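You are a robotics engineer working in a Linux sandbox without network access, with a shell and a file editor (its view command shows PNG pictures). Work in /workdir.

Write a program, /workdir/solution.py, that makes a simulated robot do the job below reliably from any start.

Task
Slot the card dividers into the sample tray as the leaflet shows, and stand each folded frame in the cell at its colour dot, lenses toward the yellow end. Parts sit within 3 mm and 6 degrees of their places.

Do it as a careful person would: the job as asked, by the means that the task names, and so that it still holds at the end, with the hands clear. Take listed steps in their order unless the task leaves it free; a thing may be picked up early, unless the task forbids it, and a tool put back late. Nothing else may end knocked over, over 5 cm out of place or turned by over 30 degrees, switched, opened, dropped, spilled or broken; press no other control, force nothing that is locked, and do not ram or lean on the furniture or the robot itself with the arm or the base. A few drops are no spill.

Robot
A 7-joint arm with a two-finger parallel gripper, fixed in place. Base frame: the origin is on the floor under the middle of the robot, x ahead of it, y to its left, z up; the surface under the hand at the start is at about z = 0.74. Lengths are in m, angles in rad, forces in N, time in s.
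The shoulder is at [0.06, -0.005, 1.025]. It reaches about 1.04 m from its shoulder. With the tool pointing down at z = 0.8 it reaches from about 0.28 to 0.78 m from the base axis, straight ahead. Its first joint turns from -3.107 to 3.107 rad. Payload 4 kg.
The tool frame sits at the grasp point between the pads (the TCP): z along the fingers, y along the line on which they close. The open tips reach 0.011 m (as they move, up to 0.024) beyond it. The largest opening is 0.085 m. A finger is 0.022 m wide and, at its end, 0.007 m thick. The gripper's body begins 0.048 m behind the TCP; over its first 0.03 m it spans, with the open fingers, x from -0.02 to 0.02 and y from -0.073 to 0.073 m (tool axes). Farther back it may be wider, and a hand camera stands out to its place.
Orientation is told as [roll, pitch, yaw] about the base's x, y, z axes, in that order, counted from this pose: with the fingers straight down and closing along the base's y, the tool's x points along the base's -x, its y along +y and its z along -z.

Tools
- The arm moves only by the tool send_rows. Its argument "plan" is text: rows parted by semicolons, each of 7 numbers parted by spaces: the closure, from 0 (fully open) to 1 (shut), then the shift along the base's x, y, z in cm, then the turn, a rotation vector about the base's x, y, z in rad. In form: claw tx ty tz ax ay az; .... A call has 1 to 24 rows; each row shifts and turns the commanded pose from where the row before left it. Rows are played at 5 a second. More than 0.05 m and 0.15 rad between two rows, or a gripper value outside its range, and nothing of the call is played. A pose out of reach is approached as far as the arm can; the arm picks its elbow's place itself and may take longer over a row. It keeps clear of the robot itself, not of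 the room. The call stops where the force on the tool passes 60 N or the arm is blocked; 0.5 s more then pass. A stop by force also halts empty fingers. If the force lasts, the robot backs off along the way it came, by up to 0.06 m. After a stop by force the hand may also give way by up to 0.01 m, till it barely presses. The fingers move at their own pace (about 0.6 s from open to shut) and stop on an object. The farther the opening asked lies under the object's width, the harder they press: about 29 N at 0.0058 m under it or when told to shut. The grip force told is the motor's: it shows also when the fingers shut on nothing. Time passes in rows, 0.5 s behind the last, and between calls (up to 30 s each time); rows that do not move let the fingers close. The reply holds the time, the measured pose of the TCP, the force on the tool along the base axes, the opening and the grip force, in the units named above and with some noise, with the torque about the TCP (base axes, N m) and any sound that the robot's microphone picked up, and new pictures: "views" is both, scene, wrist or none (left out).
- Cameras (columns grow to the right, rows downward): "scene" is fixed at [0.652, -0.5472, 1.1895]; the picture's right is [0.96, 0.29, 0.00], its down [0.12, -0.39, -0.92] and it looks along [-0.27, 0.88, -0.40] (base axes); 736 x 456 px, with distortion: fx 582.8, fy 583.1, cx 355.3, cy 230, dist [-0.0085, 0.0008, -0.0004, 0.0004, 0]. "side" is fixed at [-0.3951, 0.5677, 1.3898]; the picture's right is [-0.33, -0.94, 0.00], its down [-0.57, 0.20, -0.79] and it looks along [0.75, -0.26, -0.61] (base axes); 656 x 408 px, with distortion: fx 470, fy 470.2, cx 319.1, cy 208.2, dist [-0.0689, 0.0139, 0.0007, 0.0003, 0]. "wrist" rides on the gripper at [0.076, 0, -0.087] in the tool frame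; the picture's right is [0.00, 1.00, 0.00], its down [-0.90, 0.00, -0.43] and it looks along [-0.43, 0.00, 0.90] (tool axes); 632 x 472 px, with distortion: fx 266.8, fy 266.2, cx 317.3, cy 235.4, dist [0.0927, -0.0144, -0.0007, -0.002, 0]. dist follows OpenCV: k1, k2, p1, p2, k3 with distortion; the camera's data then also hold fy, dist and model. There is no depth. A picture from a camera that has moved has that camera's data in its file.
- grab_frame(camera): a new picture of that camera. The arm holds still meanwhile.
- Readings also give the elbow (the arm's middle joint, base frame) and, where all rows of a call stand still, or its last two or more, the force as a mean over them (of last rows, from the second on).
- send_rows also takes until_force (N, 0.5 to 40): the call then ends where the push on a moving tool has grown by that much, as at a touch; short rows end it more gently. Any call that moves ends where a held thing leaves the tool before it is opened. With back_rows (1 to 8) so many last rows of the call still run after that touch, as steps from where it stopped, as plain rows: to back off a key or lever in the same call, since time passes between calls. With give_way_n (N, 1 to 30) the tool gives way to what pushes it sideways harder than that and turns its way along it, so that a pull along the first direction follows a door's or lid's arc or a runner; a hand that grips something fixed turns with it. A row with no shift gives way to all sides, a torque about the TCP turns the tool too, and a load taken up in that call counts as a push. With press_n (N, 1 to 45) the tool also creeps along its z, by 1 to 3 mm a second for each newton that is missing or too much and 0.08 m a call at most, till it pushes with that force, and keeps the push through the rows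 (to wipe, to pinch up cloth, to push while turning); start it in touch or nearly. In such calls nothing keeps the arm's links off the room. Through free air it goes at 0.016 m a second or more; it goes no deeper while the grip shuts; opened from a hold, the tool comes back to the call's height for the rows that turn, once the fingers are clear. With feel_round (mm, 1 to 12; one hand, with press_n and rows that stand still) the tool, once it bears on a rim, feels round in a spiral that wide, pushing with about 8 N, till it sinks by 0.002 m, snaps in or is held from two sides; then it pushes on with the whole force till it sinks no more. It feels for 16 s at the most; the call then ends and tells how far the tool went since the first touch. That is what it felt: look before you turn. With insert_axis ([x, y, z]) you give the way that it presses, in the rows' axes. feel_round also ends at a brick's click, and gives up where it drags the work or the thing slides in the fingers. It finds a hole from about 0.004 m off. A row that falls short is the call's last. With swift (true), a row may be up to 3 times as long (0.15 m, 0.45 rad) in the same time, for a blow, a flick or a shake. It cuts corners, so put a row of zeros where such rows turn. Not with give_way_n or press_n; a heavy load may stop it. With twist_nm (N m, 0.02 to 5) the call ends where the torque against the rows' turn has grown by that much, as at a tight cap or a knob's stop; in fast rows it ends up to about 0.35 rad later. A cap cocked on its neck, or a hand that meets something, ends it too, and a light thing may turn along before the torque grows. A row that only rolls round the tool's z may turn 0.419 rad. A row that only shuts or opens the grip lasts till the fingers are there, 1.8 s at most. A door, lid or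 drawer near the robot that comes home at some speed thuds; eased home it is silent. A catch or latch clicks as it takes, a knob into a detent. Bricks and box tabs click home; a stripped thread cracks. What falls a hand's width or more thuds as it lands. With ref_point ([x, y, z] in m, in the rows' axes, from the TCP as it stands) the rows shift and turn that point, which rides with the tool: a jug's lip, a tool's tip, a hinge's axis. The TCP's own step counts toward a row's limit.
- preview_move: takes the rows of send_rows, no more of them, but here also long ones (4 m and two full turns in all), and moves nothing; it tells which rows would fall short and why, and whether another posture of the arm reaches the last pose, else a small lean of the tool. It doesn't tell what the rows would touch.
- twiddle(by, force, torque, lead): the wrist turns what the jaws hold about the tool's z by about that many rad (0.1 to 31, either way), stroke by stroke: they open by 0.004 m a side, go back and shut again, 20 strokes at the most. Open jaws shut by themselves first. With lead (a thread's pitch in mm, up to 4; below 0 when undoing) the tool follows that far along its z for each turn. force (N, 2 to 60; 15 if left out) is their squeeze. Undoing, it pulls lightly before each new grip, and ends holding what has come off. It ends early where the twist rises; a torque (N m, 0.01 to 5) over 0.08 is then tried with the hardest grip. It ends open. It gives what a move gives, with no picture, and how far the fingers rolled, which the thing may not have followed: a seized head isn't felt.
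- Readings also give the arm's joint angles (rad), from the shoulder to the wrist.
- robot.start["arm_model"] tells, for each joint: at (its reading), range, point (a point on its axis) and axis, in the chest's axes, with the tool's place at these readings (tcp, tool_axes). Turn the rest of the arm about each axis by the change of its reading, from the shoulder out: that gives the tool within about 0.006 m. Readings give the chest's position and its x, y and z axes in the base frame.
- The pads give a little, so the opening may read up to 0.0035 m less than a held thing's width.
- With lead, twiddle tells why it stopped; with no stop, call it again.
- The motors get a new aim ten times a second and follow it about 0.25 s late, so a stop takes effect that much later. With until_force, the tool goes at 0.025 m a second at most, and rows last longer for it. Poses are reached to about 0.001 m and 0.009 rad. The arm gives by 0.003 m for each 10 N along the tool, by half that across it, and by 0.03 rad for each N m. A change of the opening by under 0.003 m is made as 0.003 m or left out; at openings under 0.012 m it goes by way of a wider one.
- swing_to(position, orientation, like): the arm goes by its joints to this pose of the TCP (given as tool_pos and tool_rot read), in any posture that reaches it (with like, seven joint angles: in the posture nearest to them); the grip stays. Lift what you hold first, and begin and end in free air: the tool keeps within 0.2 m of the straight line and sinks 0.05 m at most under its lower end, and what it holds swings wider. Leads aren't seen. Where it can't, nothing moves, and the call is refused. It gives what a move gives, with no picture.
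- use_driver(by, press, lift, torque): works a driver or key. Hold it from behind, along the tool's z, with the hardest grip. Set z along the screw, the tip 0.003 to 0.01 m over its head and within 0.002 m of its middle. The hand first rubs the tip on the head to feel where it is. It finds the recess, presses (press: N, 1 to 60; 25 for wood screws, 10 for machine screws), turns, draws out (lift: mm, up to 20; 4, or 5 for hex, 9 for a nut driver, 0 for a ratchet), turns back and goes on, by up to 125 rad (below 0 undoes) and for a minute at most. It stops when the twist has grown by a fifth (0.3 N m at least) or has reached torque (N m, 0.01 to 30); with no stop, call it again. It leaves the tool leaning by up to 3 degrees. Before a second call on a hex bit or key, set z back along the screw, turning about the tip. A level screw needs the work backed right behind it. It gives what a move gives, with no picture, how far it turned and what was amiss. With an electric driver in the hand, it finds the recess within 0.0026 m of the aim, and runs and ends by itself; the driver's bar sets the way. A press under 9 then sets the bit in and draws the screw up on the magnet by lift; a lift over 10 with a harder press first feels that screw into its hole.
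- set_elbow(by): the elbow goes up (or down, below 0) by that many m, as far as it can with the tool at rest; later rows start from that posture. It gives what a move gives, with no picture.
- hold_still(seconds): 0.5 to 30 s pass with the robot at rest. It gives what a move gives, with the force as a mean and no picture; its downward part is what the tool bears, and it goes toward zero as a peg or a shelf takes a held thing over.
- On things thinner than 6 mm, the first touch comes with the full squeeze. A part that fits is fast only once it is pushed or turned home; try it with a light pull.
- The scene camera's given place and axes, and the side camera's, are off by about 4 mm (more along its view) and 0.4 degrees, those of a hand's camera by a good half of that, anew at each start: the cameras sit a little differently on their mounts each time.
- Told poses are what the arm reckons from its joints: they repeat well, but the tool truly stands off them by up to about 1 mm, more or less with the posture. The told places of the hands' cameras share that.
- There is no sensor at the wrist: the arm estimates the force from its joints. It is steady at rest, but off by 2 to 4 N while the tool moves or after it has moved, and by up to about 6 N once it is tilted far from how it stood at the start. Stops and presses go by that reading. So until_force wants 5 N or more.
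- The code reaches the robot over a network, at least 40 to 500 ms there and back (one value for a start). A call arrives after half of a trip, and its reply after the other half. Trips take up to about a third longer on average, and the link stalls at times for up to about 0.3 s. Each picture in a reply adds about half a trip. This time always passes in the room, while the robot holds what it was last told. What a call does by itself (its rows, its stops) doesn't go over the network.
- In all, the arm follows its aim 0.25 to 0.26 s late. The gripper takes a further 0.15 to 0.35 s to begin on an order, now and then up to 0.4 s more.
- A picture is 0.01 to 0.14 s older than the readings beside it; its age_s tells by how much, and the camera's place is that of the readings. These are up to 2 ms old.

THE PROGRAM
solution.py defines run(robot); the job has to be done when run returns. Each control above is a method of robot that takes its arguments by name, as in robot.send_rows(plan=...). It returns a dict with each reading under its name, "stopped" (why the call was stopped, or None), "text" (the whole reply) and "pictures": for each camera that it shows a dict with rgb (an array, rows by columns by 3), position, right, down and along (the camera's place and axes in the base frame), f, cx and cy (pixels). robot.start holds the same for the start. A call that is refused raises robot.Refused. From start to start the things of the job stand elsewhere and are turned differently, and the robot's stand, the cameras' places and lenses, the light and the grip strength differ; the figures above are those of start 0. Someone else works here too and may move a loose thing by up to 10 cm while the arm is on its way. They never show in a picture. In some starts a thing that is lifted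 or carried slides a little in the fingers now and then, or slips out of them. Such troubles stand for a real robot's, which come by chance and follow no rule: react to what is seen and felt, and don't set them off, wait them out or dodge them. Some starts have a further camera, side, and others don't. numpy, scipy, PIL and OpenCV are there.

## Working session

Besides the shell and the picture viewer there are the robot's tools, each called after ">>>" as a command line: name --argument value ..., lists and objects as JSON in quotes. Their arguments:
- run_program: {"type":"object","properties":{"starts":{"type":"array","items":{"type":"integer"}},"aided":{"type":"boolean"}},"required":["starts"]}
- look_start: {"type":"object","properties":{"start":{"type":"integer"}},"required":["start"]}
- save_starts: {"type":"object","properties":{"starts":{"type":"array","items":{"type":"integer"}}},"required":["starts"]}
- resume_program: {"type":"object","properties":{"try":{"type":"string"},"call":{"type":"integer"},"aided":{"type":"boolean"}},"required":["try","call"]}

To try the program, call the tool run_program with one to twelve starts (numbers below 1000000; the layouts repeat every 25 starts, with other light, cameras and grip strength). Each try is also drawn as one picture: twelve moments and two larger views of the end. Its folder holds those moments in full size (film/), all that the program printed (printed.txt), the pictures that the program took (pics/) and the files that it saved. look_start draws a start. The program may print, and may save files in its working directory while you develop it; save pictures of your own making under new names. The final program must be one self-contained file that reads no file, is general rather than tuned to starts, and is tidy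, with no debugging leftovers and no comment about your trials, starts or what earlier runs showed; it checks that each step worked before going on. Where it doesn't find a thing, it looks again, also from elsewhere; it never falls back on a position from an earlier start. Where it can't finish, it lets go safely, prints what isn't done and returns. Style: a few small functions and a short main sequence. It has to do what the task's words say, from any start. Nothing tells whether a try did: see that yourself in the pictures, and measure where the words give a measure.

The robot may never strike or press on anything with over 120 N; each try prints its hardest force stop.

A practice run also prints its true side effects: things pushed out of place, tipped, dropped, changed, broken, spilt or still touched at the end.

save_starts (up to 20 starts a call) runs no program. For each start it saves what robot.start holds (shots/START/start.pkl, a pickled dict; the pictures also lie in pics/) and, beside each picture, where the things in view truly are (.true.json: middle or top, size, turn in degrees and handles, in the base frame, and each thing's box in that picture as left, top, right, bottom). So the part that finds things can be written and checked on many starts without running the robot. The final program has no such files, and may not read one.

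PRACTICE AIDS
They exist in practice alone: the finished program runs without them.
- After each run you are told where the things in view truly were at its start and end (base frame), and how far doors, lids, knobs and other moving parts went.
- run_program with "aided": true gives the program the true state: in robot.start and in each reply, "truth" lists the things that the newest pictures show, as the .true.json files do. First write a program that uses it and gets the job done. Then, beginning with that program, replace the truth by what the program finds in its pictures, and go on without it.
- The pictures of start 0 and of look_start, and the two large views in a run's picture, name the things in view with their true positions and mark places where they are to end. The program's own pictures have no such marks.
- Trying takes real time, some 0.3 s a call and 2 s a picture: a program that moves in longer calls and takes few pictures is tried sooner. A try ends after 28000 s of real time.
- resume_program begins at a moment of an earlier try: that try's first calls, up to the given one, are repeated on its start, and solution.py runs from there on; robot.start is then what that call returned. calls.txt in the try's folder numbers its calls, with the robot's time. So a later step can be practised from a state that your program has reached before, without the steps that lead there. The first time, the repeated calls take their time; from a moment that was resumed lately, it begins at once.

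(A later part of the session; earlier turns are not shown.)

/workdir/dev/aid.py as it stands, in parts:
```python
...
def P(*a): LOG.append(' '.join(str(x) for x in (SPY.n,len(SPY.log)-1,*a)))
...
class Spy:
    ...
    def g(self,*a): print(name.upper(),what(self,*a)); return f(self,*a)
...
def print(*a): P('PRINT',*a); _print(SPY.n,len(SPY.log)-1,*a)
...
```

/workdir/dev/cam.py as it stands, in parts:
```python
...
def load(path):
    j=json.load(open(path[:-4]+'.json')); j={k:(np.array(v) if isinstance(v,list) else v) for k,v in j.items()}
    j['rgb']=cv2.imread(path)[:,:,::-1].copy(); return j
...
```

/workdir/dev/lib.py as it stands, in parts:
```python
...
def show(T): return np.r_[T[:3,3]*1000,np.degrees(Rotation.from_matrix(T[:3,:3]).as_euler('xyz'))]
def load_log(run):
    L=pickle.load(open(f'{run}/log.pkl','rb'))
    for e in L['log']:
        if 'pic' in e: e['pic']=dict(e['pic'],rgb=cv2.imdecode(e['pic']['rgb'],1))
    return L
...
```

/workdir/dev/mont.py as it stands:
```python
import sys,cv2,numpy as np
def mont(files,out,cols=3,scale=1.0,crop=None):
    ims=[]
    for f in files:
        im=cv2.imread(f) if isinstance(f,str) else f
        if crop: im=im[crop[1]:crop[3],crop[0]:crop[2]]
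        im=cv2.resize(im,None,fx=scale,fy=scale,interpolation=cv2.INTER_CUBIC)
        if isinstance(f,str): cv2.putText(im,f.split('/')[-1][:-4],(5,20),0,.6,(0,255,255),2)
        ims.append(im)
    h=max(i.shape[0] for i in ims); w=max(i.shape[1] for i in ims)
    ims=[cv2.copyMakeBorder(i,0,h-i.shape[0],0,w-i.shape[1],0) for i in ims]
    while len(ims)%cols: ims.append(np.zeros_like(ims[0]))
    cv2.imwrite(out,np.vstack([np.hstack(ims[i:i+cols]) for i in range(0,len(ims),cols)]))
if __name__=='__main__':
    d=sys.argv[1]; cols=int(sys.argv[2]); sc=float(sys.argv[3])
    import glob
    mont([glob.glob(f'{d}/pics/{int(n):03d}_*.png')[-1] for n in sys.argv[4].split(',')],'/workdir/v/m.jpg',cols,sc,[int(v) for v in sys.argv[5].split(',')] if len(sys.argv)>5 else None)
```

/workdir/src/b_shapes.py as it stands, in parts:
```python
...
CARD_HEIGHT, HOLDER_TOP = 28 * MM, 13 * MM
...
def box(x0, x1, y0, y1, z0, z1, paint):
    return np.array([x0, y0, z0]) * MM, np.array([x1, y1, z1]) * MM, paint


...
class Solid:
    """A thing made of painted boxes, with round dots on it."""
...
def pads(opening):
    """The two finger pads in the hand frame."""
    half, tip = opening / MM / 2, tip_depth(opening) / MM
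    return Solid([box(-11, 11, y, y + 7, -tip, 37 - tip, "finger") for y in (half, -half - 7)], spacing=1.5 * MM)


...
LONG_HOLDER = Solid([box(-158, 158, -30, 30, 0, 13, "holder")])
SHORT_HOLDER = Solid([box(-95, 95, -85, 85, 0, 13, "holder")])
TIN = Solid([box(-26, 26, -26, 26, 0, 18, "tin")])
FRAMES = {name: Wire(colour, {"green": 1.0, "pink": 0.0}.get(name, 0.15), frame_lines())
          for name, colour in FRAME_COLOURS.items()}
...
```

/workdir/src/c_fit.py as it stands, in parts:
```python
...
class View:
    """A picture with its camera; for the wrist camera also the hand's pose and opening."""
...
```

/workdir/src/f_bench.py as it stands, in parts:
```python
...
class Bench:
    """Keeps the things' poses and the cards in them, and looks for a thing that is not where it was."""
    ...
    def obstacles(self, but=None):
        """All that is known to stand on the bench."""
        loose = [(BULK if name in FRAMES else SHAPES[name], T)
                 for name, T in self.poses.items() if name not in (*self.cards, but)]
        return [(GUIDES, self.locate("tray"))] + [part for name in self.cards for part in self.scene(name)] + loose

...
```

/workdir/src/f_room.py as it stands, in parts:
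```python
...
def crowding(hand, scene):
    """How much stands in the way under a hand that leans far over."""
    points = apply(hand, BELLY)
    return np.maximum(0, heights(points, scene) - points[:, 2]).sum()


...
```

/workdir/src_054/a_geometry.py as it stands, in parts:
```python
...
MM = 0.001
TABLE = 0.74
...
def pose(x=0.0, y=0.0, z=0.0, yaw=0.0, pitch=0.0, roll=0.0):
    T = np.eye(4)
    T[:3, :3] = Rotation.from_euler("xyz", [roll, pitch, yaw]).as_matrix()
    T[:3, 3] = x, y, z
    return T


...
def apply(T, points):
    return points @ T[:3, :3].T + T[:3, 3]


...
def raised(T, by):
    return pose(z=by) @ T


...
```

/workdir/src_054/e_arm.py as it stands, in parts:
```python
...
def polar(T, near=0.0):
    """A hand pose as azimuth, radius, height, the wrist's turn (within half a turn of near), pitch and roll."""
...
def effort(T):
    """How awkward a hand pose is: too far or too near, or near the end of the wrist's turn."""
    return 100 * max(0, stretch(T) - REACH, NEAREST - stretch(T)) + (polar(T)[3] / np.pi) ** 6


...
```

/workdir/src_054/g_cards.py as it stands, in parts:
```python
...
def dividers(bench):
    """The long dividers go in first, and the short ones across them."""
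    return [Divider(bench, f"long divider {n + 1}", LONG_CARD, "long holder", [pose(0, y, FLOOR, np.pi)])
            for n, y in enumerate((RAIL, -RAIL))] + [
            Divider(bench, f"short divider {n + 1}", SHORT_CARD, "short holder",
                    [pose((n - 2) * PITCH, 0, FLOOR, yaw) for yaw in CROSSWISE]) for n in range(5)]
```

>>> resume_program --try "019_start15" --call 327 --aided true

```text
start 15: the program ran to its end; ended at 2629 s after 1004 calls; force stops 0; side effects: ball was pushed out of place; picture: runs/068_start15/film.png
truly, at the start (base frame, m): sample tray middle [0.459, 0.345, 0.75], turned -46.0 degrees; long card divider middle [0.269, 0.252, 0.758], turned -49.0 degrees; long card divider middle [0.298, 0.277, 0.758], turned -49.0 degrees; short card divider middle [0.223, 0.667, 0.758], turned 26.0 degrees; short card divider middle [0.239, 0.635, 0.758], turned 26.0 degrees; short card divider middle [0.255, 0.602, 0.758], turned 26.0 degrees; short card divider middle [0.27, 0.57, 0.758], turned 26.0 degrees; short card divider middle [0.286, 0.537, 0.758], turned 26.0 degrees; sample frame middle [0.621, 0.241, 0.761], turned 40.0 degrees; sample frame middle [0.517, 0.117, 0.761], turned -147.0 degrees; sample frame middle [0.808, 0.116, 0.761], turned 90.0 degrees; sample frame middle [0.667, 0.003, 0.761], turned -73.0 degrees; sample frame middle [0.688, 0.357, 0.761], turned 104.0 degrees; sample frame middle [0.576, 0.064, 0.761], turned -142.0 degrees; steel test ball middle [0.146, 0.425, 0.752], turned -77.0 degrees; odds tin middle [0.146, 0.425, 0.749], turned -77.0 degrees
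truly, at the end (base frame, m): sample tray middle [0.459, 0.344, 0.75], turned -46.0 degrees; long card divider middle [0.519, 0.399, 0.758], turned 134.0 degrees; long card divider middle [0.413, 0.295, 0.758], turned 134.0 degrees; short card divider middle [0.535, 0.276, 0.758], turned 44.0 degrees; short card divider middle [0.501, 0.311, 0.758], turned 44.0 degrees; short card divider middle [0.466, 0.346, 0.758], turned 44.0 degrees; short card divider middle [0.432, 0.382, 0.758], turned 44.0 degrees; short card divider middle [0.397, 0.417, 0.758], turned 44.0 degrees; sample frame middle [0.122, 0.488, 0.747], turned 107.0 degrees; sample frame middle [0.411, 0.405, 0.765], turned -135.0 degrees; sample frame middle [0.159, 0.499, 0.749], turned 105.0 degrees; sample frame middle [0.48, 0.334, 0.765], turned -136.0 degrees; sample frame middle [0.513, 0.298, 0.765], turned -135.0 degrees; sample frame middle [0.548, 0.262, 0.765], turned -135.0 degrees; left temple middle [0.423, 0.397, 0.77], turned to 8.0 degrees (shut 8.0, open 90.0); right temple middle [0.412, 0.399, 0.77], turned to 0.0 degrees (shut 0.0, open 90.0)
truly, parts that move: left temple turns from 8 (shut) to 90 (open) degrees: 8 at the start, 8 to 8.2 on the way, 8 at the end; right temple turns from 0 (shut) to 90 (open) degrees: -0 at the start, -0 to 1.2 on the way, 0 at the end; left temple turns from 8 (shut) to 90 (open) degrees: 8 at the start, 8 to 8 on the way, 8 at the end; left temple turns from 8 (shut) to 90 (open) degrees: 8.1 at the start, 8.1 to 8.1 on the way, 8.1 at the end; left temple turns from 8 (shut) to 90 (open) degrees: 8 at the start, 8 to 8 on the way, 8 at the end; left temple turns from 8 (shut) to 90 (open) degrees: 8 at the start, 8 to 8 on the way, 8 at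 the end; left temple turns from 8 (shut) to 90 (open) degrees: 8 at the start, 8 to 8 on the way, 8 at the end; left temple turns from 8 (shut) to 90 (open) degrees: 8 at the start, 8 to 8 on the way, 8 at the end
', 'green', 'pink', 'black']
335 102 SEARCH take/locate 8 ['blue', 'green', 'pink', 'black']
338 103 TROUBLE take it did not show where it was
353 106 STAGE brown frame
376 109 TROUBLE take/pinch/grip the fingers missed it
390 112 STAGE blue frame
390 112 TROUBLE stage there is no free place to set it down
409 115 STAGE pink frame
409 115 TROUBLE stage there is no free place to set it down
428 118 STAGE green frame
428 118 TROUBLE stage there is no free place to set it down
436 119 TROUBLE take/locate the black frame was not found
450 121 TROUBLE take/pinch/grip the fingers missed it
463 124 STAGE blue frame
463 124 TROUBLE stage there is no free place to set it down
482 127 STAGE pink frame
482 127 TROUBLE stage there is no free place to set it down
502 130 STAGE green frame
502 130 TROUBLE stage there is no free place to set it down
510 131 TROUBLE take/locate the black frame was not found
525 134 STAGE brown frame
558 145 SEARCH take/locate 8 ['blue', 'green', 'pink', 'black']
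563 147 TROUBLE take it did not show where it was
577 150 STAGE blue frame
608 160 SEARCH take/locate 7 ['green', 'black', 'pink']
624 163 STAGE blue frame
647 167 STAGE blue frame
670 171 STAGE blue frame
694 175 STAGE pink frame
694 175 TROUBLE stage there is no free place to set it down
715 178 STAGE green frame
715 178 TROUBLE stage there is no free place to set it down
730 180 TROUBLE take/pinch/touch something was in the way
751 189 SEARCH take/locate 8 ['green', 'black', 'brown', 'pink']
759 190 TROUBLE take/pinch/touch something was in the way
783 200 SEARCH take/locate 8 ['green', 'black', 'brown', 'pink']
796 203 STAGE blue frame
836 210 STAGE pink frame
855 213 STAGE pink frame
903 220 STAGE green frame
935 230 SEARCH take/locate 6 ['black', 'brown']
949 233 STAGE green frame
986 239 TROUBLE take/pinch/touch something was in the way
1001 241 TROUBLE take/pinch/grip the fingers missed it
1004 242 {'black frame': 'something was in the way', 'brown frame': 'the fingers missed it'}
TILTED sample frame [0.122, 0.488, 0.747] 107.0 90 [0.74, 0.754]
TILTED sample frame [0.159, 0.499, 0.749] 105.0 98 [0.74, 0.759]
again ['black frame', 'brown frame', 'blue frame', 'pink frame', 'green frame', 'black frame', 'brown frame', 'blue frame', 'pink frame', 'green frame', 'black frame', 'brown frame', 'blue frame', 'pink frame', 'green frame', 'black frame', 'brown frame', 'blue frame', 'pink frame', 'green frame', 'black frame', 'brown frame'] dots True pics 243 calls 1004 time 2628.7
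```

```bash
cd /workdir && head -30 runs/068_start15/printed.txt | cut -c1-150; grep -n "stage\|STAGE\| take [a-z]* 0\.\|TROUBLE\|HOME" runs/068_start15/log.txt | grep -v "no free\|HOME .* False" | cut -c1-190 | head -120
```

```text
25 10 SEARCH get_ready 9 ['blue', 'black', 'brown', 'pink']
51 19 STAGE black frame
65 21 TROUBLE take/locate/survey/travel the arm did not get there
101 28 STAGE brown frame
123 31 STAGE brown frame
143 34 TROUBLE take/pinch/lift it slipped out of the fingers
156 37 STAGE blue frame
156 37 TROUBLE stage there is no free place to set it down
174 40 STAGE pink frame
174 40 TROUBLE stage there is no free place to set it down
200 49 SEARCH take/locate 7 ['blue', 'green', 'pink']
211 51 STAGE green frame
211 51 TROUBLE stage there is no free place to set it down
237 60 SEARCH take/locate 7 ['blue', 'green', 'pink']
265 72 SEARCH take/locate 8 ['blue', 'green', 'pink', 'black']
286 81 SEARCH take/locate 7 ['blue', 'green', 'pink']
314 93 SEARCH take/locate 8 ['blue', 'green', 'pink', 'black']
335 102 SEARCH take/locate 8 ['blue', 'green', 'pink', 'black']
338 103 TROUBLE take it did not show where it was
353 106 STAGE brown frame
376 109 TROUBLE take/pinch/grip the fingers missed it
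390 112 STAGE blue frame
390 112 TROUBLE stage there is no free place to set it down
409 115 STAGE pink frame
409 115 TROUBLE stage there is no free place to set it down
428 118 STAGE green frame
428 118 TROUBLE stage there is no free place to set it down
436 119 TROUBLE take/locate the black frame was not found
450 121 TROUBLE take/pinch/grip the fingers missed it
463 124 STAGE blue frame
35:42 18 take black 0.85 0.80 149 d [-0.46  0.63  1.41 -1.01  0.3   0.01] true -0.9 -0.6 -1.0 yaw -0.0 tilt 90
40:51 19 PRINT STAGE black frame
41:54 20 stage/in_hand black 0.79 0.74 137 d [-0.26  1.01  0.61  1.32  0.69 -0.78] true -0.0 -1.7 -1.3 yaw -0.3 tilt 2
42:57 20 stage/stand_up/feel z 33.3 F [-1.1, 0.1, 2.8] w 60.1 stopped in row 9: the force on the tool changed by as much as was asked; the commanded pose now lies on the ro 
43:63 21 take black 0.29 0.16 96 d [ 3.94 36.8  -0.32 -0.02 -0.07 14.28] true 13.6 43.5 6.9 yaw -8.3 tilt 90
44:63 21 take black 0.39 0.34 84 d [  8.87  -1.77 -91.91   0.12   1.8    0.18] true -2.6 1.8 3.8 yaw -0.2 tilt 90
46:65 21 PRINT TROUBLE take/locate/survey/travel the arm did not get there
53:73 23 take red 0.96 0.87 383 d [ 0.35  0.51  0.89 -0.02 -0.    0.01] true 0.7 -1.2 -0.9 yaw 0.3 tilt 0
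66:90 26 HOME red frame True
68:93 27 take brown 0.74 0.71 290 d [-0.73  0.6  -1.22  0.03 -0.11 -0.34] true -0.1 -0.6 -0.4 yaw 0.3 tilt 90
73:101 28 PRINT STAGE brown frame
74:104 29 stage/in_hand brown 0.67 0.65 178 d [-0.51 -0.25  0.02 -0.51 -0.01 -0.17] true 1.0 -2.1 0.6 yaw 0.0 tilt 90
75:107 29 stage/set_down/touch/feel z 46.7 F [0.3, 1.2, -2.2] w 6.0 None 
76:108 29 stage/set_down/touch z 46.6 F [-0.6, -1.1, 4.0] w 6.0 None 
77:112 30 take brown 0.62 0.54 300 d [ 0.06  1.    0.16 -0.48  0.3  -0.01] true 1.0 -1.0 -0.2 yaw 0.0 tilt 90
82:123 31 PRINT STAGE brown frame
83:126 32 stage/in_hand brown 0.64 0.47 244 d [ 2.12 -1.74  3.02  1.2  -1.9  -1.64] true -0.4 -2.2 -3.0 yaw 0.3 tilt 3
84:128 32 stage/stand_up/feel z 43.5 F [-0.2, 0.8, 1.5] w 58.0 stopped in row 7: the force on the tool changed by as much as was asked; the commanded pose now lies on the ro 
86:134 33 take brown 0.20 0.30 76 d [ 0.02 27.59 -0.81  0.14 -0.2   8.78] true -8.9 33.3 7.4 yaw 1.2 tilt 90
87:134 33 take brown 0.73 0.69 327 d [-13.91   0.26 -64.79  -0.6   10.16  -0.69] true 0.0 -0.3 -0.0 yaw 0.7 tilt 90
88:136 34 take brown 0.63 0.58 268 d [-0.13  0.94  0.85 -0.9   0.11 -0.15] true 0.2 -0.9 -0.9 yaw 0.1 tilt 90
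93:143 34 PRINT TROUBLE take/pinch/lift it slipped out of the fingers
99:148 36 take blue 0.64 0.72 277 d [ 0.23  1.12  1.21 -0.65  0.03  0.32] true -1.2 -1.1 0.4 yaw -0.3 tilt 90
104:156 37 PRINT STAGE blue frame
112:166 39 take pink 0.60 0.65 233 d [-1.03  0.86 -0.4   0.04  0.68  0.17] true -0.2 -0.9 -1.0 yaw -0.2 tilt 90
117:174 40 PRINT STAGE pink frame
127:203 50 take green 0.63 0.58 307 d [-0.32  0.76  0.86 -0.5   0.19  0.3 ] true 0.6 -0.8 -0.6 yaw -0.3 tilt 90
132:211 51 PRINT STAGE green frame
164:267 73 take black 0.28 0.20 38 d [ 4.55  0.25 -0.93 -0.04 -2.03 -0.25] true -4.1 -10.9 22.8 yaw 0.3 tilt 70
165:267 73 take black 0.21 0.19 27 d [-0.87  1.37  8.72 -0.1   3.    1.08] true 3.8 18.6 13.2 yaw -9.1 tilt 70
190:316 94 take black 0.33 0.23 43 d [ 7.44 -2.53 -2.43 -1.2  -1.01 -0.48] true -7.0 -8.6 23.7 yaw 0.6 tilt 70
191:316 94 take black 0.23 0.20 29 d [-1.45  1.34  8.51  0.16  2.18 -0.09] true 3.8 18.8 12.9 yaw -7.9 tilt 70
194:338 103 take black 0.36 0.30 40 d [ 9.37 -2.49 -0.75 -0.35 -3.03 -0.5 ] true -6.9 -8.3 23.8 yaw 0.5 tilt 70
195:338 103 take black 0.20 0.20 25 d [-3.15  1.76  9.98  0.01  4.11  0.14] true 3.9 18.5 13.0 yaw -8.2 tilt 70
196:338 103 PRINT TROUBLE take it did not show where it was
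202:344 105 take brown 0.62 0.70 265 d [ 0.93  0.72  6.57 -0.94 -1.63 -0.84] true -0.1 -0.7 -1.8 yaw 0.8 tilt 90
207:353 106 PRINT STAGE brown frame
208:355 107 stage/in_hand brown 0.62 0.28 225 d [ 2.31 -1.74 -2.46  2.17  0.23  0.1 ] true -2.2 0.1 3.0 yaw -0.9 tilt 0
209:359 107 stage/stand_up/feel z 56.2 F [-3.6, 1.5, -0.3] w 60.1 stopped in row 4: the force on the tool changed by as much as was asked; the commanded pose now lies on the ro 
210:365 108 take brown 0.18 0.18 75 d [19.78 38.76  0.12 -0.08  0.17 -5.67] true -21.5 6.8 -0.2 yaw 9.7 tilt 99
211:365 108 take brown 0.54 0.56 246 d [ -2.9    4.57 -73.37   0.75   4.64   0.17] true 0.3 -10.9 20.3 yaw -0.2 tilt 99
212:367 109 take brown 0.49 0.62 220 d [ 0.39  5.19  0.21  4.02 -0.08  0.75] true -0.2 -10.4 20.7 yaw -0.7 tilt 99
217:376 109 PRINT TROUBLE take/pinch/grip the fingers missed it
223:381 111 take blue 0.66 0.69 284 d [ 1.14  1.14  1.59 -0.64 -0.71  0.43] true -0.5 -1.1 0.2 yaw -0.4 tilt 90
228:390 112 PRINT STAGE blue frame
236:400 114 take pink 0.63 0.66 246 d [-1.18  1.2   0.03  0.19  1.32  0.14] true 0.3 -1.2 -1.0 yaw -0.1 tilt 90
241:409 115 PRINT STAGE pink frame
249:420 117 take green 0.68 0.66 329 d [ 0.2   1.09  1.65 -0.71 -0.5  -0.08] true 1.0 -1.1 -0.8 yaw 0.1 tilt 90
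254:428 118 PRINT STAGE green frame
262:436 119 PRINT TROUBLE take/locate the black frame was not found
268:442 121 take brown 0.59 0.59 253 d [4.73 4.73 3.18 4.12 0.85 0.61] true -0.2 -10.8 21.1 yaw -0.6 tilt 96
273:450 121 PRINT TROUBLE take/pinch/grip the fingers missed it
279:455 123 take blue 0.68 0.69 291 d [ 1.42  1.28  0.1  -0.59 -1.03  0.31] true -0.1 -1.3 0.1 yaw -0.3 tilt 90
284:463 124 PRINT STAGE blue frame
292:473 126 take pink 0.64 0.70 257 d [ 0.23  1.24  0.5   0.46  0.05 -0.08] true -0.1 -1.2 -0.5 yaw 0.1 tilt 90
297:482 127 PRINT STAGE pink frame
305:493 129 take green 0.68 0.66 334 d [ 2.2   1.1   0.73 -0.7  -1.91 -0.01] true 1.1 -1.1 -0.4 yaw 0.0 tilt 90
310:502 130 PRINT STAGE green frame
318:510 131 PRINT TROUBLE take/locate the black frame was not found
324:516 133 take brown 0.66 0.61 283 d [ 2.44  0.83  0.13 -0.65 -4.29  0.1 ] true -1.0 -0.8 -1.0 yaw -0.1 tilt 90
329:525 134 PRINT STAGE brown frame
330:527 135 stage/in_hand brown 0.65 0.34 231 d [ 1.18 -0.93 -1.21  1.48  0.25 -0.04] true -0.7 -0.1 1.4 yaw -0.3 tilt 0
331:531 135 stage/stand_up/feel z 58.2 F [-1.2, 0.2, 2.3] w 59.6 stopped in row 4: the force on the tool changed by as much as was asked; the commanded pose now lies on the ro 
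332:537 136 take brown 0.17 0.18 79 d [23.62 45.87  0.3  -0.15 -0.18 -4.15] true -24.2 7.2 -1.2 yaw 8.2 tilt 100
333:537 136 take brown 0.47 0.49 224 d [ -1.38   4.   -80.93   0.85   4.6    0.56] true -0.4 -11.3 20.6 yaw -0.5 tilt 100
334:539 137 take brown 0.41 0.52 185 d [ 0.43  5.08  0.15  2.97 -0.14  1.16] true -0.9 -11.6 21.0 yaw -1.1 tilt 100
335:539 137 take brown 0.22 0.17 52 d [-0.31  2.88  2.73  0.25  2.7  -0.13] true 2.1 14.3 17.8 yaw -7.9 tilt 100
343:563 147 take brown 0.35 0.50 160 d [ 1.1   4.29  0.48  2.67 -0.02  1.16] true -1.1 -10.9 21.0 yaw -1.1 tilt 100
344:563 147 take brown 0.23 0.17 54 d [-0.19  2.47  2.98 -0.18  2.43  0.25] true 1.7 14.6 18.1 yaw -8.3 tilt 100
345:563 147 PRINT TROUBLE take it did not show where it was
351:568 149 take blue 0.70 0.70 306 d [ 0.37  1.12  0.56 -0.7  -0.15  0.28] true -0.4 -1.1 0.9 yaw -0.3 tilt 90
356:577 150 PRINT STAGE blue frame
357:580 151 stage/in_hand blue 0.59 0.52 211 d [ 0.03 -0.05  0.01  1.04  0.41 -0.08] true 0.4 -1.5 -0.8 yaw 0.4 tilt 1
358:583 151 stage/stand_up/feel z 44.1 F [-0.8, 0.2, 0.4] w 58.4 stopped in row 7: the force on the tool changed by as much as was asked; the commanded pose now lies on the ro 
359:589 152 take blue 0.12 0.28 40 d [-46.14  -0.49  -0.64  -0.07  -0.17  14.54] true -39.7 -11.4 7.3 yaw 89.5 tilt 90
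360:589 152 take blue 0.13 0.17 42 d [-62.57  -0.71  46.89  -0.12  12.3    0.45] true -12.0 0.9 -34.4 yaw -7.5 tilt 90
368:614 162 take blue 0.72 0.72 346 d [ 0.45  0.85  0.94 -0.86 -0.09  0.16] true 0.3 -0.8 -0.2 yaw -0.2 tilt 90
373:624 163 PRINT STAGE blue frame
374:627 164 stage/in_hand blue 0.57 0.47 228 d [ 2.26 -1.82  3.39  1.37 -3.11 -1.04] true -1.0 -0.3 -2.6 yaw -0.6 tilt 3
375:630 164 stage/stand_up/feel z 41.8 F [1.4, 1.7, -0.6] w 55.2 stopped in row 7: the force on the tool changed by as much as was asked; the commanded pose now lies on the ro 
377:636 165 take blue 0.19 0.67 78 d [-24.09  48.28   0.71   0.09   0.16  -9.77] true 10.0 27.6 5.9 yaw 4.8 tilt 90
378:636 165 take blue 0.83 0.80 429 d [ -9.65  -0.15 -78.42  -0.78  -5.43  -0.02] true 0.0 0.2 -1.0 yaw 0.0 tilt 90
379:638 166 take blue 0.69 0.67 298 d [ 0.44  0.6  -0.06 -0.83 -0.1   0.49] true -0.4 -0.6 -1.0 yaw -0.5 tilt 90
384:647 167 PRINT STAGE blue frame
385:649 168 stage/in_hand blue 0.56 0.56 200 d [-0.02 -0.    0.24  0.36  0.67 -0.36] true 0.1 -1.0 -0.9 yaw 0.5 tilt 1
386:652 168 stage/stand_up/feel z 43.9 F [-1.3, -0.3, -0.9] w 60.1 stopped in row 8: the force on the tool changed by as much as was asked; the commanded pose now lies on the ro 
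387:658 169 take blue 0.17 0.50 63 d [-30.82  43.62   0.37   0.04   0.15  14.42] true 20.5 7.6 6.3 yaw 1.6 tilt 90
388:658 169 take blue 0.78 0.76 350 d [-12.45   0.84 -61.37  -0.47  15.99  -1.02] true -0.2 -0.8 -0.6 yaw 1.0 tilt 90
389:660 170 take blue 0.70 0.69 341 d [-0.26  0.87  0.23 -0.9   0.05 -0.21] true 0.1 -0.9 -0.8 yaw 0.2 tilt 90
394:670 171 PRINT STAGE blue frame
395:672 172 stage/in_hand blue 0.60 0.52 207 d [ 0.08 -0.17 -0.02  0.39  0.52 -0.27] true 1.0 -1.0 0.1 yaw 0.2 tilt 1
396:676 172 stage/stand_up/feel z 31.3 F [-1.0, 0.4, 4.9] w 60.1 None 
402:685 174 take pink 0.64 0.71 256 d [-0.18  1.82  1.32  0.96  0.23 -0.05] true -0.0 -1.8 -0.8 yaw 0.1 tilt 90
407:694 175 PRINT STAGE pink frame
415:705 177 take green 0.70 0.70 338 d [ 0.95  1.42  1.22 -0.63 -0.83 -0.05] true 1.0 -1.4 -1.1 yaw 0.1 tilt 90
420:715 178 PRINT STAGE green frame
428:725 180 take black 0.59 0.62 125 d [  5.11   1.57 -53.37   0.12 -20.29  -0.06] true -0.8 -9.1 19.8 yaw 0.1 tilt 90
430:730 180 PRINT TROUBLE take/pinch/touch something was in the way
438:754 190 take brown 0.46 0.62 206 d [ 0.91  5.28  0.48  4.47 -0.06  0.5 ] true 11.0 -14.1 -13.6 yaw -0.4 tilt 90
440:759 190 PRINT TROUBLE take/pinch/touch something was in the way
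446:764 192 take blue 0.19 0.45 95 d [10.56 52.25 -0.28 -0.    0.13 -3.68] true -12.3 27.0 6.9 yaw 3.7 tilt 90
447:764 192 take blue 0.33 0.13 168 d [ 18.25  -0.26 -85.15  -0.06   0.79   0.36] true -18.3 0.4 -0.7 yaw -0.4 tilt 90
455:788 202 take blue 0.68 0.69 292 d [ 0.69  0.23  0.38 -0.9  -0.33  0.42] true -0.1 -0.2 -0.7 yaw -0.4 tilt 90
460:796 203 PRINT STAGE blue frame
461:798 204 stage/in_hand blue 0.58 0.49 218 d [ 1.45 -0.98  1.7   1.24 -1.36 -0.74] true -1.0 -1.6 -1.5 yaw 0.1 tilt 2
462:800 204 stage/stand_up/feel z 29.9 F [-0.9, 2.5, -1.0] w 58.0 None 
463:806 205 take blue 0.86 0.78 333 d [ 0.97 -2.36  0.11 -0.09 -0.02  0.92] true 0.1 2.1 -0.1 yaw 0.1 tilt 0
476:824 208 HOME blue frame True
478:827 209 take pink 0.67 0.67 233 d [-0.59  1.87  0.69  0.83 -0.18 -0.28] true -0.6 -1.9 -0.7 yaw 0.3 tilt 90
483:836 210 PRINT STAGE pink frame
484:838 211 stage/in_hand pink 0.59 0.50 158 d [ 0.33 -0.35  0.11  0.06  0.1  -0.41] true 0.0 -1.2 -0.4 yaw 0.8 tilt 90
485:841 211 stage/set_down/touch/feel z 46.7 F [1.8, 1.9, -1.2] w 6.0 None 
486:842 211 stage/set_down/touch z 45.2 F [0.7, 0.9, 2.1] w 6.0 None 
487:846 212 take pink 0.51 0.49 212 d [ 1.81  0.97  0.97 -1.41 -0.71  0.24] true -1.2 -0.9 -1.3 yaw -0.2 tilt 90
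492:855 213 PRINT STAGE pink frame
493:858 214 stage/in_hand pink 0.74 0.47 258 d [-0.04 -0.82 -0.47 -0.31 -0.81  0.68] true 0.9 -0.6 0.2 yaw -1.4 tilt 1
494:865 214 stage/stand_up/feel z 29.7 F [0.2, 0.2, -0.3] w 58.8 None 
495:871 215 take pink 0.66 0.70 252 d [ 3.38  1.43  0.25 -0.05  0.01  0.47] true 0.4 1.2 -0.3 yaw -0.4 tilt 0
508:891 218 HOME pink frame True
510:894 219 take green 0.67 0.65 325 d [ 0.91  1.25  0.26 -0.55 -0.73 -0.15] true 1.3 -1.2 -0.8 yaw 0.2 tilt 90
```

View /workdir/runs/068_start15/film.png

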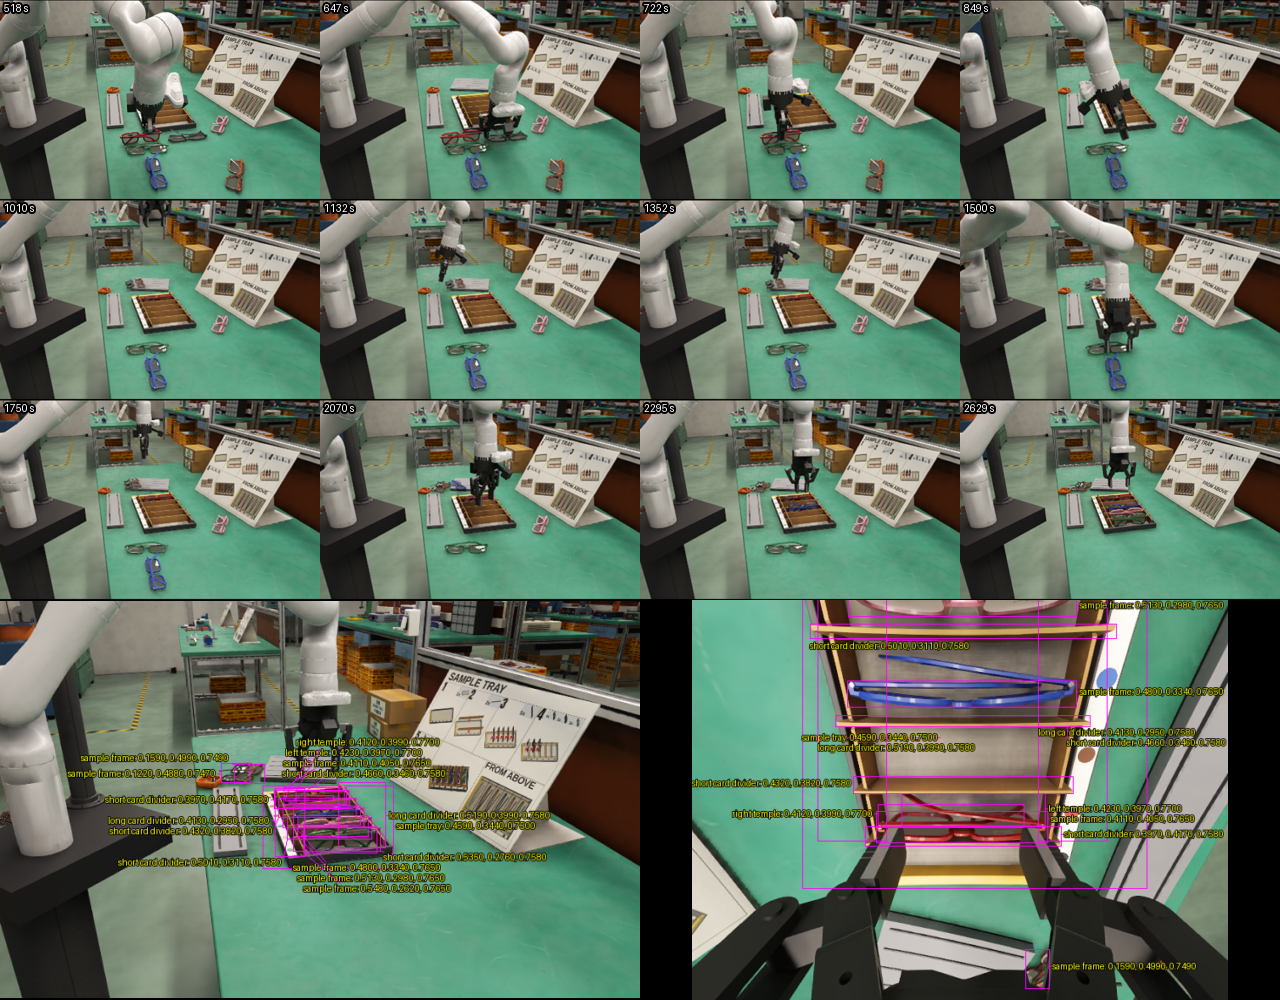

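```bash
cd /workdir/dev && cat > t_tin2.py <<'E'
from lib import *
BODY = MM * np.array([(45 * np.cos(t), 45 * np.sin(t), up) for t in np.arange(12) * np.pi / 6 for up in range(70, 340, 10)])
for run in sys.argv[1:]:
  L=pickle.load(open(f'../runs/{run}/log.pkl','rb')); P=L['poses']
  for n,tag,r in L['moves']:
    if not (tag.endswith('stand_up/feel') or tag.endswith('stage/feel')): continue
    H=pose(*r['tool_pos'],*r['tool_rot'][::-1]); out=''
    for nm,shape in (('short holder',SHORT_HOLDER),('long holder',LONG_HOLDER),('tray',Solid([box(-159,152,-103,89,0,32,'card')]))):
        own=apply(inv(P[nm]),apply(H,BODY)); low,high,_=shape.boxes[0]; g=np.maximum(low-own,own-high).max(1)
        out+=' %s %.0f@%d'%(nm[:5],g.min()*1000,BODY[g.argmin(),2]*1000)
    fr=[]
    for e in L['log']:
        if abs(e['call']-n)<12:
            fr+=[(e['call'],apply(inv(H),np.array(t['centre'])).round(2).tolist()) for t in e['truth'] or [] if t['name']=='sample frame' and 0.05<apply(inv(H),np.array(t['centre']))[2]<.3 and abs(apply(inv(H),np.array(t['centre']))[1])<.13 and e['call']<n]
    print(n,'z %.1f'%((H[2,3]-TABLE)*1000),bool(r['stopped']),np.degrees(polar(H)[3:]).round(),out,'tips %.1f'%((apply(H,pads(r['grip_width']).points)[:,2].min()-TABLE)*1000-13),fr[-1:],np.round(r['joint angles'],1))
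E
python3 t_tin2.py 067_start15 068_start15
```

```text
45 z 32.1 False [11. 70.  9.]  short 13@70 long  25@140 tray 26@130 tips -0.1 [] [ 1.   1.2 -0.2  2.2  0.1 -1.5  0.3]
79 z 29.3 False [-1. 75. -2.]  short 4@70 long  14@150 tray 20@160 tips 0.3 [] [ 1.   1.3 -0.2  2.2  0.1 -1.6  0.2]
132 z 30.2 False [-1. 71. -0.]  short 4@70 long  21@140 tray 29@150 tips 0.4 [] [ 1.1  1.2 -0.1  2.2 -0.  -1.5  0.1]
342 z 31.2 False [-0. 70. -1.]  short 6@70 long  23@120 tray 53@170 tips 1.0 [] [ 1.4  1.2  0.1  2.3  0.  -1.5 -0.1]
371 z 29.0 False [-3. 75. -1.]  short 1@70 long  12@150 tray 26@160 tips -0.0 [] [ 1.2  1.3  0.   2.2 -0.  -1.7 -0. ]
423 z 30.2 False [ 0. 70. -2.]  short 6@70 long  25@130 tray 26@140 tips -0.0 [] [ 1.   1.2 -0.1  2.2  0.1 -1.5  0.2]
471 z 30.2 False [-4. 70.  0.]  short 4@70 long  27@130 tray 59@180 tips 0.2 [] [ 1.5  1.2  0.1  2.3 -0.1 -1.5 -0.2]
518 z 29.6 False [-1. 75.  1.]  short 1@70 long  13@150 tray 25@160 tips 0.8 [] [ 1.2  1.3 -0.1  2.2 -0.  -1.7  0.1]
570 z 30.2 False [-1. 71. -2.]  short 5@70 long  22@130 tray 25@150 tips 0.2 [] [ 1.   1.2 -0.2  2.2  0.1 -1.5  0.2]
57 z 33.3 True [-25.  73.   2.]  short 4@70 long  35@110 tray 94@70 tips 3.7 [] [ 1.9  1.2  0.3  2.1 -0.9 -1.1 -0.3]
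128 z 43.5 True [-27.  73.   8.]  short 14@70 long  50@70 tray 108@70 tips 12.9 [] [ 1.4  1.2 -0.4  2.   2.2  1.6 -2.9]
359 z 56.2 True [-29.  75.   2.]  short 18@70 long  42@80 tray 98@70 tips 27.4 [(355, [0.06, -0.04, 0.05])] [ 1.4  1.2 -0.3  2.1  2.2  1.6 -3. ]
531 z 58.2 True [-30.  74.   0.]  short 21@70 long  45@80 tray 96@70 tips 29.4 [(527, [0.06, -0.04, 0.06])] [ 1.4  1.2 -0.4  2.1  2.3  1.7 -3. ]
583 z 44.1 True [-13.  75.  -6.]  short 12@70 long  21@130 tray 41@160 tips 14.6 [(580, [0.05, -0.08, 0.06])] [ 0.9  1.4 -0.5  2.2  3.1  1.7 -2.7]
630 z 41.8 True [ 2. 75.  9.]  short 8@70 long  18@130 tray 39@160 tips 11.8 [(627, [0.05, -0.09, 0.07])] [ 0.9  1.4 -0.5  2.2  3.1  1.7 -2.7]
652 z 43.9 True [-7. 73. -1.]  short 13@70 long  25@130 tray 38@160 tips 14.8 [(649, [0.05, -0.07, 0.07])] [ 0.9  1.3 -0.5  2.2  3.1  1.7 -2.7]
676 z 31.3 False [-5. 74. -1.]  short 1@70 long  15@140 tray 33@160 tips 2.2 [(672, [0.04, -0.07, 0.07])] [ 1.1  1.3 -0.3  2.2  3.1  1.7 -2.9]
800 z 29.9 False [ 4. 74.  5.]  short 4@70 long  15@150 tray 24@160 tips 0.1 [(798, [0.04, -0.08, 0.09])] [ 1.5  1.3  0.3  2.2 -0.1 -1.6 -0.3]
865 z 29.7 False [ 7. 73.  3.]  short 9@70 long  19@150 tray 21@150 tips -0.0 [(858, [0.05, -0.09, 0.09])] [ 1.   1.3 -0.1  2.2  0.1 -1.6  0.2]
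910 z 31.0 False [ 9. 76.  3.]  short 12@70 long  16@170 tray 14@150 tips 2.2 [(906, [0.04, -0.1, 0.09])] [ 0.8  1.3 -0.3  2.2  0.3 -1.6  0.4]
954 z 30.9 False [11. 76.  7.]  short 12@70 long  14@160 tray 16@150 tips 1.4 [(951, [0.04, -0.1, 0.09])] [ 0.8  1.4 -0.4  2.2  0.3 -1.6  0.5]
```

```bash
cd /workdir/dev && grep -n "SPOT" ../runs/068_start15/log.txt | head -3 | cut -c1-420; cat > t_head2.py <<'E'
from lib import *
L=pickle.load(open('../runs/068_start15/log.pkl','rb')); P=L['poses']; print(list(P))
holder=P['short holder']; P['tin']=pose(.146,.425,TABLE,.2)
class B: pass
b=Bench(None); b.poses=dict(P); b.cards = {"tray": [(d.card, d.seat) for d in dividers(b)], "long holder": [], "short holder": []}
for k in FRAMES: b.poses.pop(k,None)
tips=pose(-34.6 * MM, -7 * MM, 20.5 * MM, np.pi / 2, np.radians(74)); held=inv(tips @ pose(11 * MM, 0, 18.3 * MM)); aside = pose(0, 26 * MM * held[2, 1], HOLDER_TOP)
for k in range(120):
    H=holder @ pose(yaw=k * np.pi / 60) @ aside @ inv(held); t=np.degrees(polar(H)[3])
    if abs(t)<40: print('%.0f'%t,'%.2f %.2f %.2f'%(effort(raised(H,.045)),1.3*polar(H)[3]**2,crowding(H,b.obstacles())),'%.2f'%crowding(H,[x for x in b.obstacles() if x[0] is not TIN]))
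E
python3 t_head2.py
```

```text
2:19 7 SPOT {'tray': [466, 349, 740, 0, 0, -45], 'long holder': [283, 266, 740, 0, 0, 131], 'short holder': [254, 601, 740, 0, 0, 26], 'tin': [144, 425, 740, 0, 0, 12], 'blue': [657, 24, 746, 89, 0, -46], 'black': [624, 236, 746, 90, 0, 41], 'red': [522, 117, 740, 0, 0, -136], 'brown': [810, 109, 746, 89, 0, 100], 'green': [576, 72, 746, 89, 0, -142], 'pink': [685, 362, 746, 89, 0, 95]}
6:25 10 SPOT {'tray': [467, 347, 740, 0, 0, -45], 'long holder': [284, 265, 740, 0, 0, 131], 'short holder': [255, 600, 740, 0, 0, -153], 'tin': [146, 424, 740, 0, 0, 12], 'red': [522, 115, 740, 0, 0, -136], 'blue': [657, 21, 746, 90, 0, -46], 'black': [624, 235, 746, 89, 0, 41], 'brown': [809, 107, 746, 89, 0, 100], 'pink': [685, 360, 746, 89, 0, 95]}
125:200 49 SPOT {'tray': [467, 346, 740, 0, 0, -45], 'long holder': [284, 264, 740, 0, 0, -48], 'short holder': [255, 600, 740, 0, 0, -154], 'tin': [116, 396, 740, 0, 0, -73], 'blue': [656, 19, 746, 89, 0, -47], 'green': [576, 69, 746, 89, 0, -143], 'pink': [684, 358, 746, 89, 0, 96]}
['tray', 'long holder', 'short holder', 'tin', 'red', 'pink', 'black', 'brown', 'blue', 'green']
-40 0.00 0.62 1.27 1.00
-36 0.00 0.52 1.36 1.00
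-33 0.00 0.43 1.43 1.00
-30 0.00 0.35 1.43 1.00
-27 0.00 0.28 1.43 1.00
-23 0.00 0.22 1.42 1.00
-20 0.00 0.16 1.44 1.04
-17 0.00 0.11 1.49 1.08
-14 0.00 0.07 1.44 1.09
-10 0.00 0.04 1.43 1.10
-7 0.00 0.02 1.37 1.08
-4 0.00 0.01 1.27 1.06
-1 0.00 0.00 1.18 1.08
2 0.00 0.00 1.08 1.05
6 0.00 0.01 1.07 1.07
9 0.00 0.03 1.15 1.15
12 0.00 0.06 1.24 1.24
15 0.00 0.09 1.32 1.32
18 0.00 0.13 1.33 1.33
21 0.00 0.18 1.48 1.48
24 0.00 0.24 1.31 1.31
28 0.00 0.30 1.46 1.46
31 0.00 0.37 1.49 1.49
34 0.00 0.45 1.49 1.49
37 0.00 0.54 1.54 1.54
40 0.00 0.63 1.55 1.55
```

```bash
cd /workdir/dev && cat > t_head2.py <<'E'
from lib import *
L=load_log('../runs/068_start15'); P=L['poses']
holder=P['short holder']; P['tin']=pose(.146,.424,TABLE,.2)
b=Bench(None); b.poses=dict(P); b.cards = {"tray": [(d.card, d.seat) for d in dividers(b)], "long holder": [], "short holder": []}
for k in FRAMES: b.poses.pop(k,None)
e=L['log'][19]; v=View(e['pic'],L['mount'],e['width']); held=inv(v.hand)@e['fits'][-1][2]; print(e['tag'],show(held))
aside = pose(0, 26 * MM * held[2, 1], HOLDER_TOP)
for k in range(120):
    H=holder @ pose(yaw=k * np.pi / 60) @ aside @ inv(held); t=np.degrees(polar(H)[3:])
    if abs(t[0])<40: print(t.round(),'%.2f %.2f %.2f'%(effort(raised(H,.045)),1.3*polar(H)[3]**2,crowding(H,b.obstacles())),'%.2f'%crowding(H,[x for x in b.obstacles() if x[0] is not TIN]),H[:3,3]*1000)
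for n,tag,r in L['moves']:
    if 50<n<66: H=pose(*r['tool_pos'],*r['tool_rot'][::-1]); print(n,tag,H[:3,3]*1000,np.degrees(polar(H)[3:]).round(),r['contact_force'],np.round(r['joint angles'],1),r['stopped'] and r['stopped'][:50])
E
python3 t_head2.py
```

```text
take [ 11.27 -34.29 -19.04  72.13  -1.86 -90.65]
[-38.  72.   4.] 0.00 0.56 0.72 0.53 [239.95 550.83 770.28]
[-34.  72.   4.] 0.00 0.47 0.75 0.53 [242.57 550.04 770.28]
[-31.  72.   4.] 0.00 0.39 0.78 0.53 [245.24 549.39 770.28]
[-28.  72.   4.] 0.00 0.31 0.80 0.53 [247.94 548.88 770.28]
[-25.  72.   4.] 0.00 0.24 0.76 0.53 [250.66 548.51 770.28]
[-21.  72.   4.] 0.00 0.18 0.75 0.53 [253.4  548.28 770.28]
[-18.  72.   4.] 0.00 0.13 0.74 0.53 [256.14 548.2  770.28]
[-15.  72.   4.] 0.00 0.09 0.75 0.54 [258.89 548.26 770.28]
[-12.  72.   4.] 0.00 0.05 0.75 0.54 [261.62 548.47 770.28]
[-8. 72.  4.] 0.00 0.03 0.76 0.54 [264.35 548.82 770.28]
[-5. 72.  4.] 0.00 0.01 0.73 0.53 [267.05 549.31 770.28]
[-2. 72.  4.] 0.00 0.00 0.69 0.53 [269.72 549.94 770.28]
[ 1. 72.  4.] 0.00 0.00 0.61 0.53 [272.36 550.71 770.28]
[ 4. 72.  4.] 0.00 0.01 0.56 0.53 [274.95 551.61 770.28]
[ 8. 72.  4.] 0.00 0.02 0.55 0.54 [277.49 552.65 770.28]
[11. 72.  4.] 0.00 0.05 0.56 0.56 [279.97 553.83 770.28]
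[14. 72.  4.] 0.00 0.08 0.62 0.62 [282.39 555.13 770.28]
[17. 72.  4.] 0.00 0.12 0.68 0.68 [284.73 556.55 770.28]
[20. 72.  4.] 0.00 0.16 0.67 0.67 [287.   558.1  770.28]
[23. 72.  4.] 0.00 0.22 0.77 0.77 [289.19 559.76 770.28]
[27. 72.  4.] 0.00 0.28 0.72 0.72 [291.28 561.54 770.28]
[30. 72.  4.] 0.00 0.35 0.81 0.81 [293.28 563.42 770.28]
[33. 72.  4.] 0.00 0.42 0.79 0.79 [295.18 565.4  770.28]
[36. 72.  4.] 0.00 0.51 0.83 0.83 [296.97 567.48 770.28]
[39. 72.  4.] 0.00 0.60 0.88 0.88 [298.65 569.66 770.28]
52 stage/travel [250.3 546.9 859.8] [-24.  58.   4.] [-1.4, 0.5, -2.2] [ 2.   0.8  0.5  2.1 -0.8 -0.6 -0.1] None
53 stage/travel [250.1 547.1 814.8] [-24.  72.   5.] [-0.4, -0.9, -2.1] [ 1.9  1.1  0.3  2.1 -0.9 -1.1 -0.2] None
55 stage/stand_up/trim [251.5 547.8 801.2] [-24.  74.   3.] [0.6, 0.6, 0.3] [ 1.9  1.2  0.3  2.1 -0.9 -1.1 -0.3] None
56 stage/stand_up/trim [250.9 549.1 802.6] [-26.  74.   1.] [-0.1, 1.0, 0.4] [ 1.9  1.2  0.3  2.1 -0.9 -1.1 -0.3] None
57 stage/stand_up/feel [251.1 549.4 773.3] [-25.  73.   2.] [-1.1, 0.1, 2.8] [ 1.9  1.2  0.3  2.1 -0.9 -1.1 -0.3] stopped in row 9: the force on the tool changed by
58 stage/stand_up/open_to [251.  549.4 773.3] [-26.  73.   2.] [-1.1, 0.9, 4.9] [ 1.9  1.2  0.3  2.1 -0.9 -1.1 -0.3] None
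59 stage/stand_up [230.8 530.4 773.6] [-28.  73.   1.] [0.4, 3.6, 3.6] [ 1.9  1.2  0.2  2.1 -0.9 -1.2 -0.3] None
60 stage/stand_up [219.5 519.5 776. ] [-28.  73.   2.] [-0.5, 0.8, -0.8] [ 1.9  1.2  0.2  2.2 -1.  -1.3 -0.3] None
61 take/travel [177.7 530.4 858.7] [-106.    1.    0.] [-0.3, 0.8, -2.8] [ 1.1  0.8 -0.5  1.4 -2.7 -1.1  1. ] None
62 take/travel [173.3 564.6 858.1] [-127.    1.    0.] [1.8, 0.8, -1.1] [ 1.1  0.9 -0.5  1.2 -2.7 -1.1  0.6] None
64 take/locate/survey/travel [ 167.2  538.8 1077.7] [5. 1. 0.] [1.5, 0.6, -0.7] [ 1.   0.8 -1.1  0.9 -2.5 -1.7  2.8] None
65 take/locate/survey/travel [ 167.2  538.5 1077.3] [32.  1.  0.] [1.7, 1.2, -0.2] [ 0.9  1.1 -1.8  0.9 -1.9 -2.   3.1] None
```

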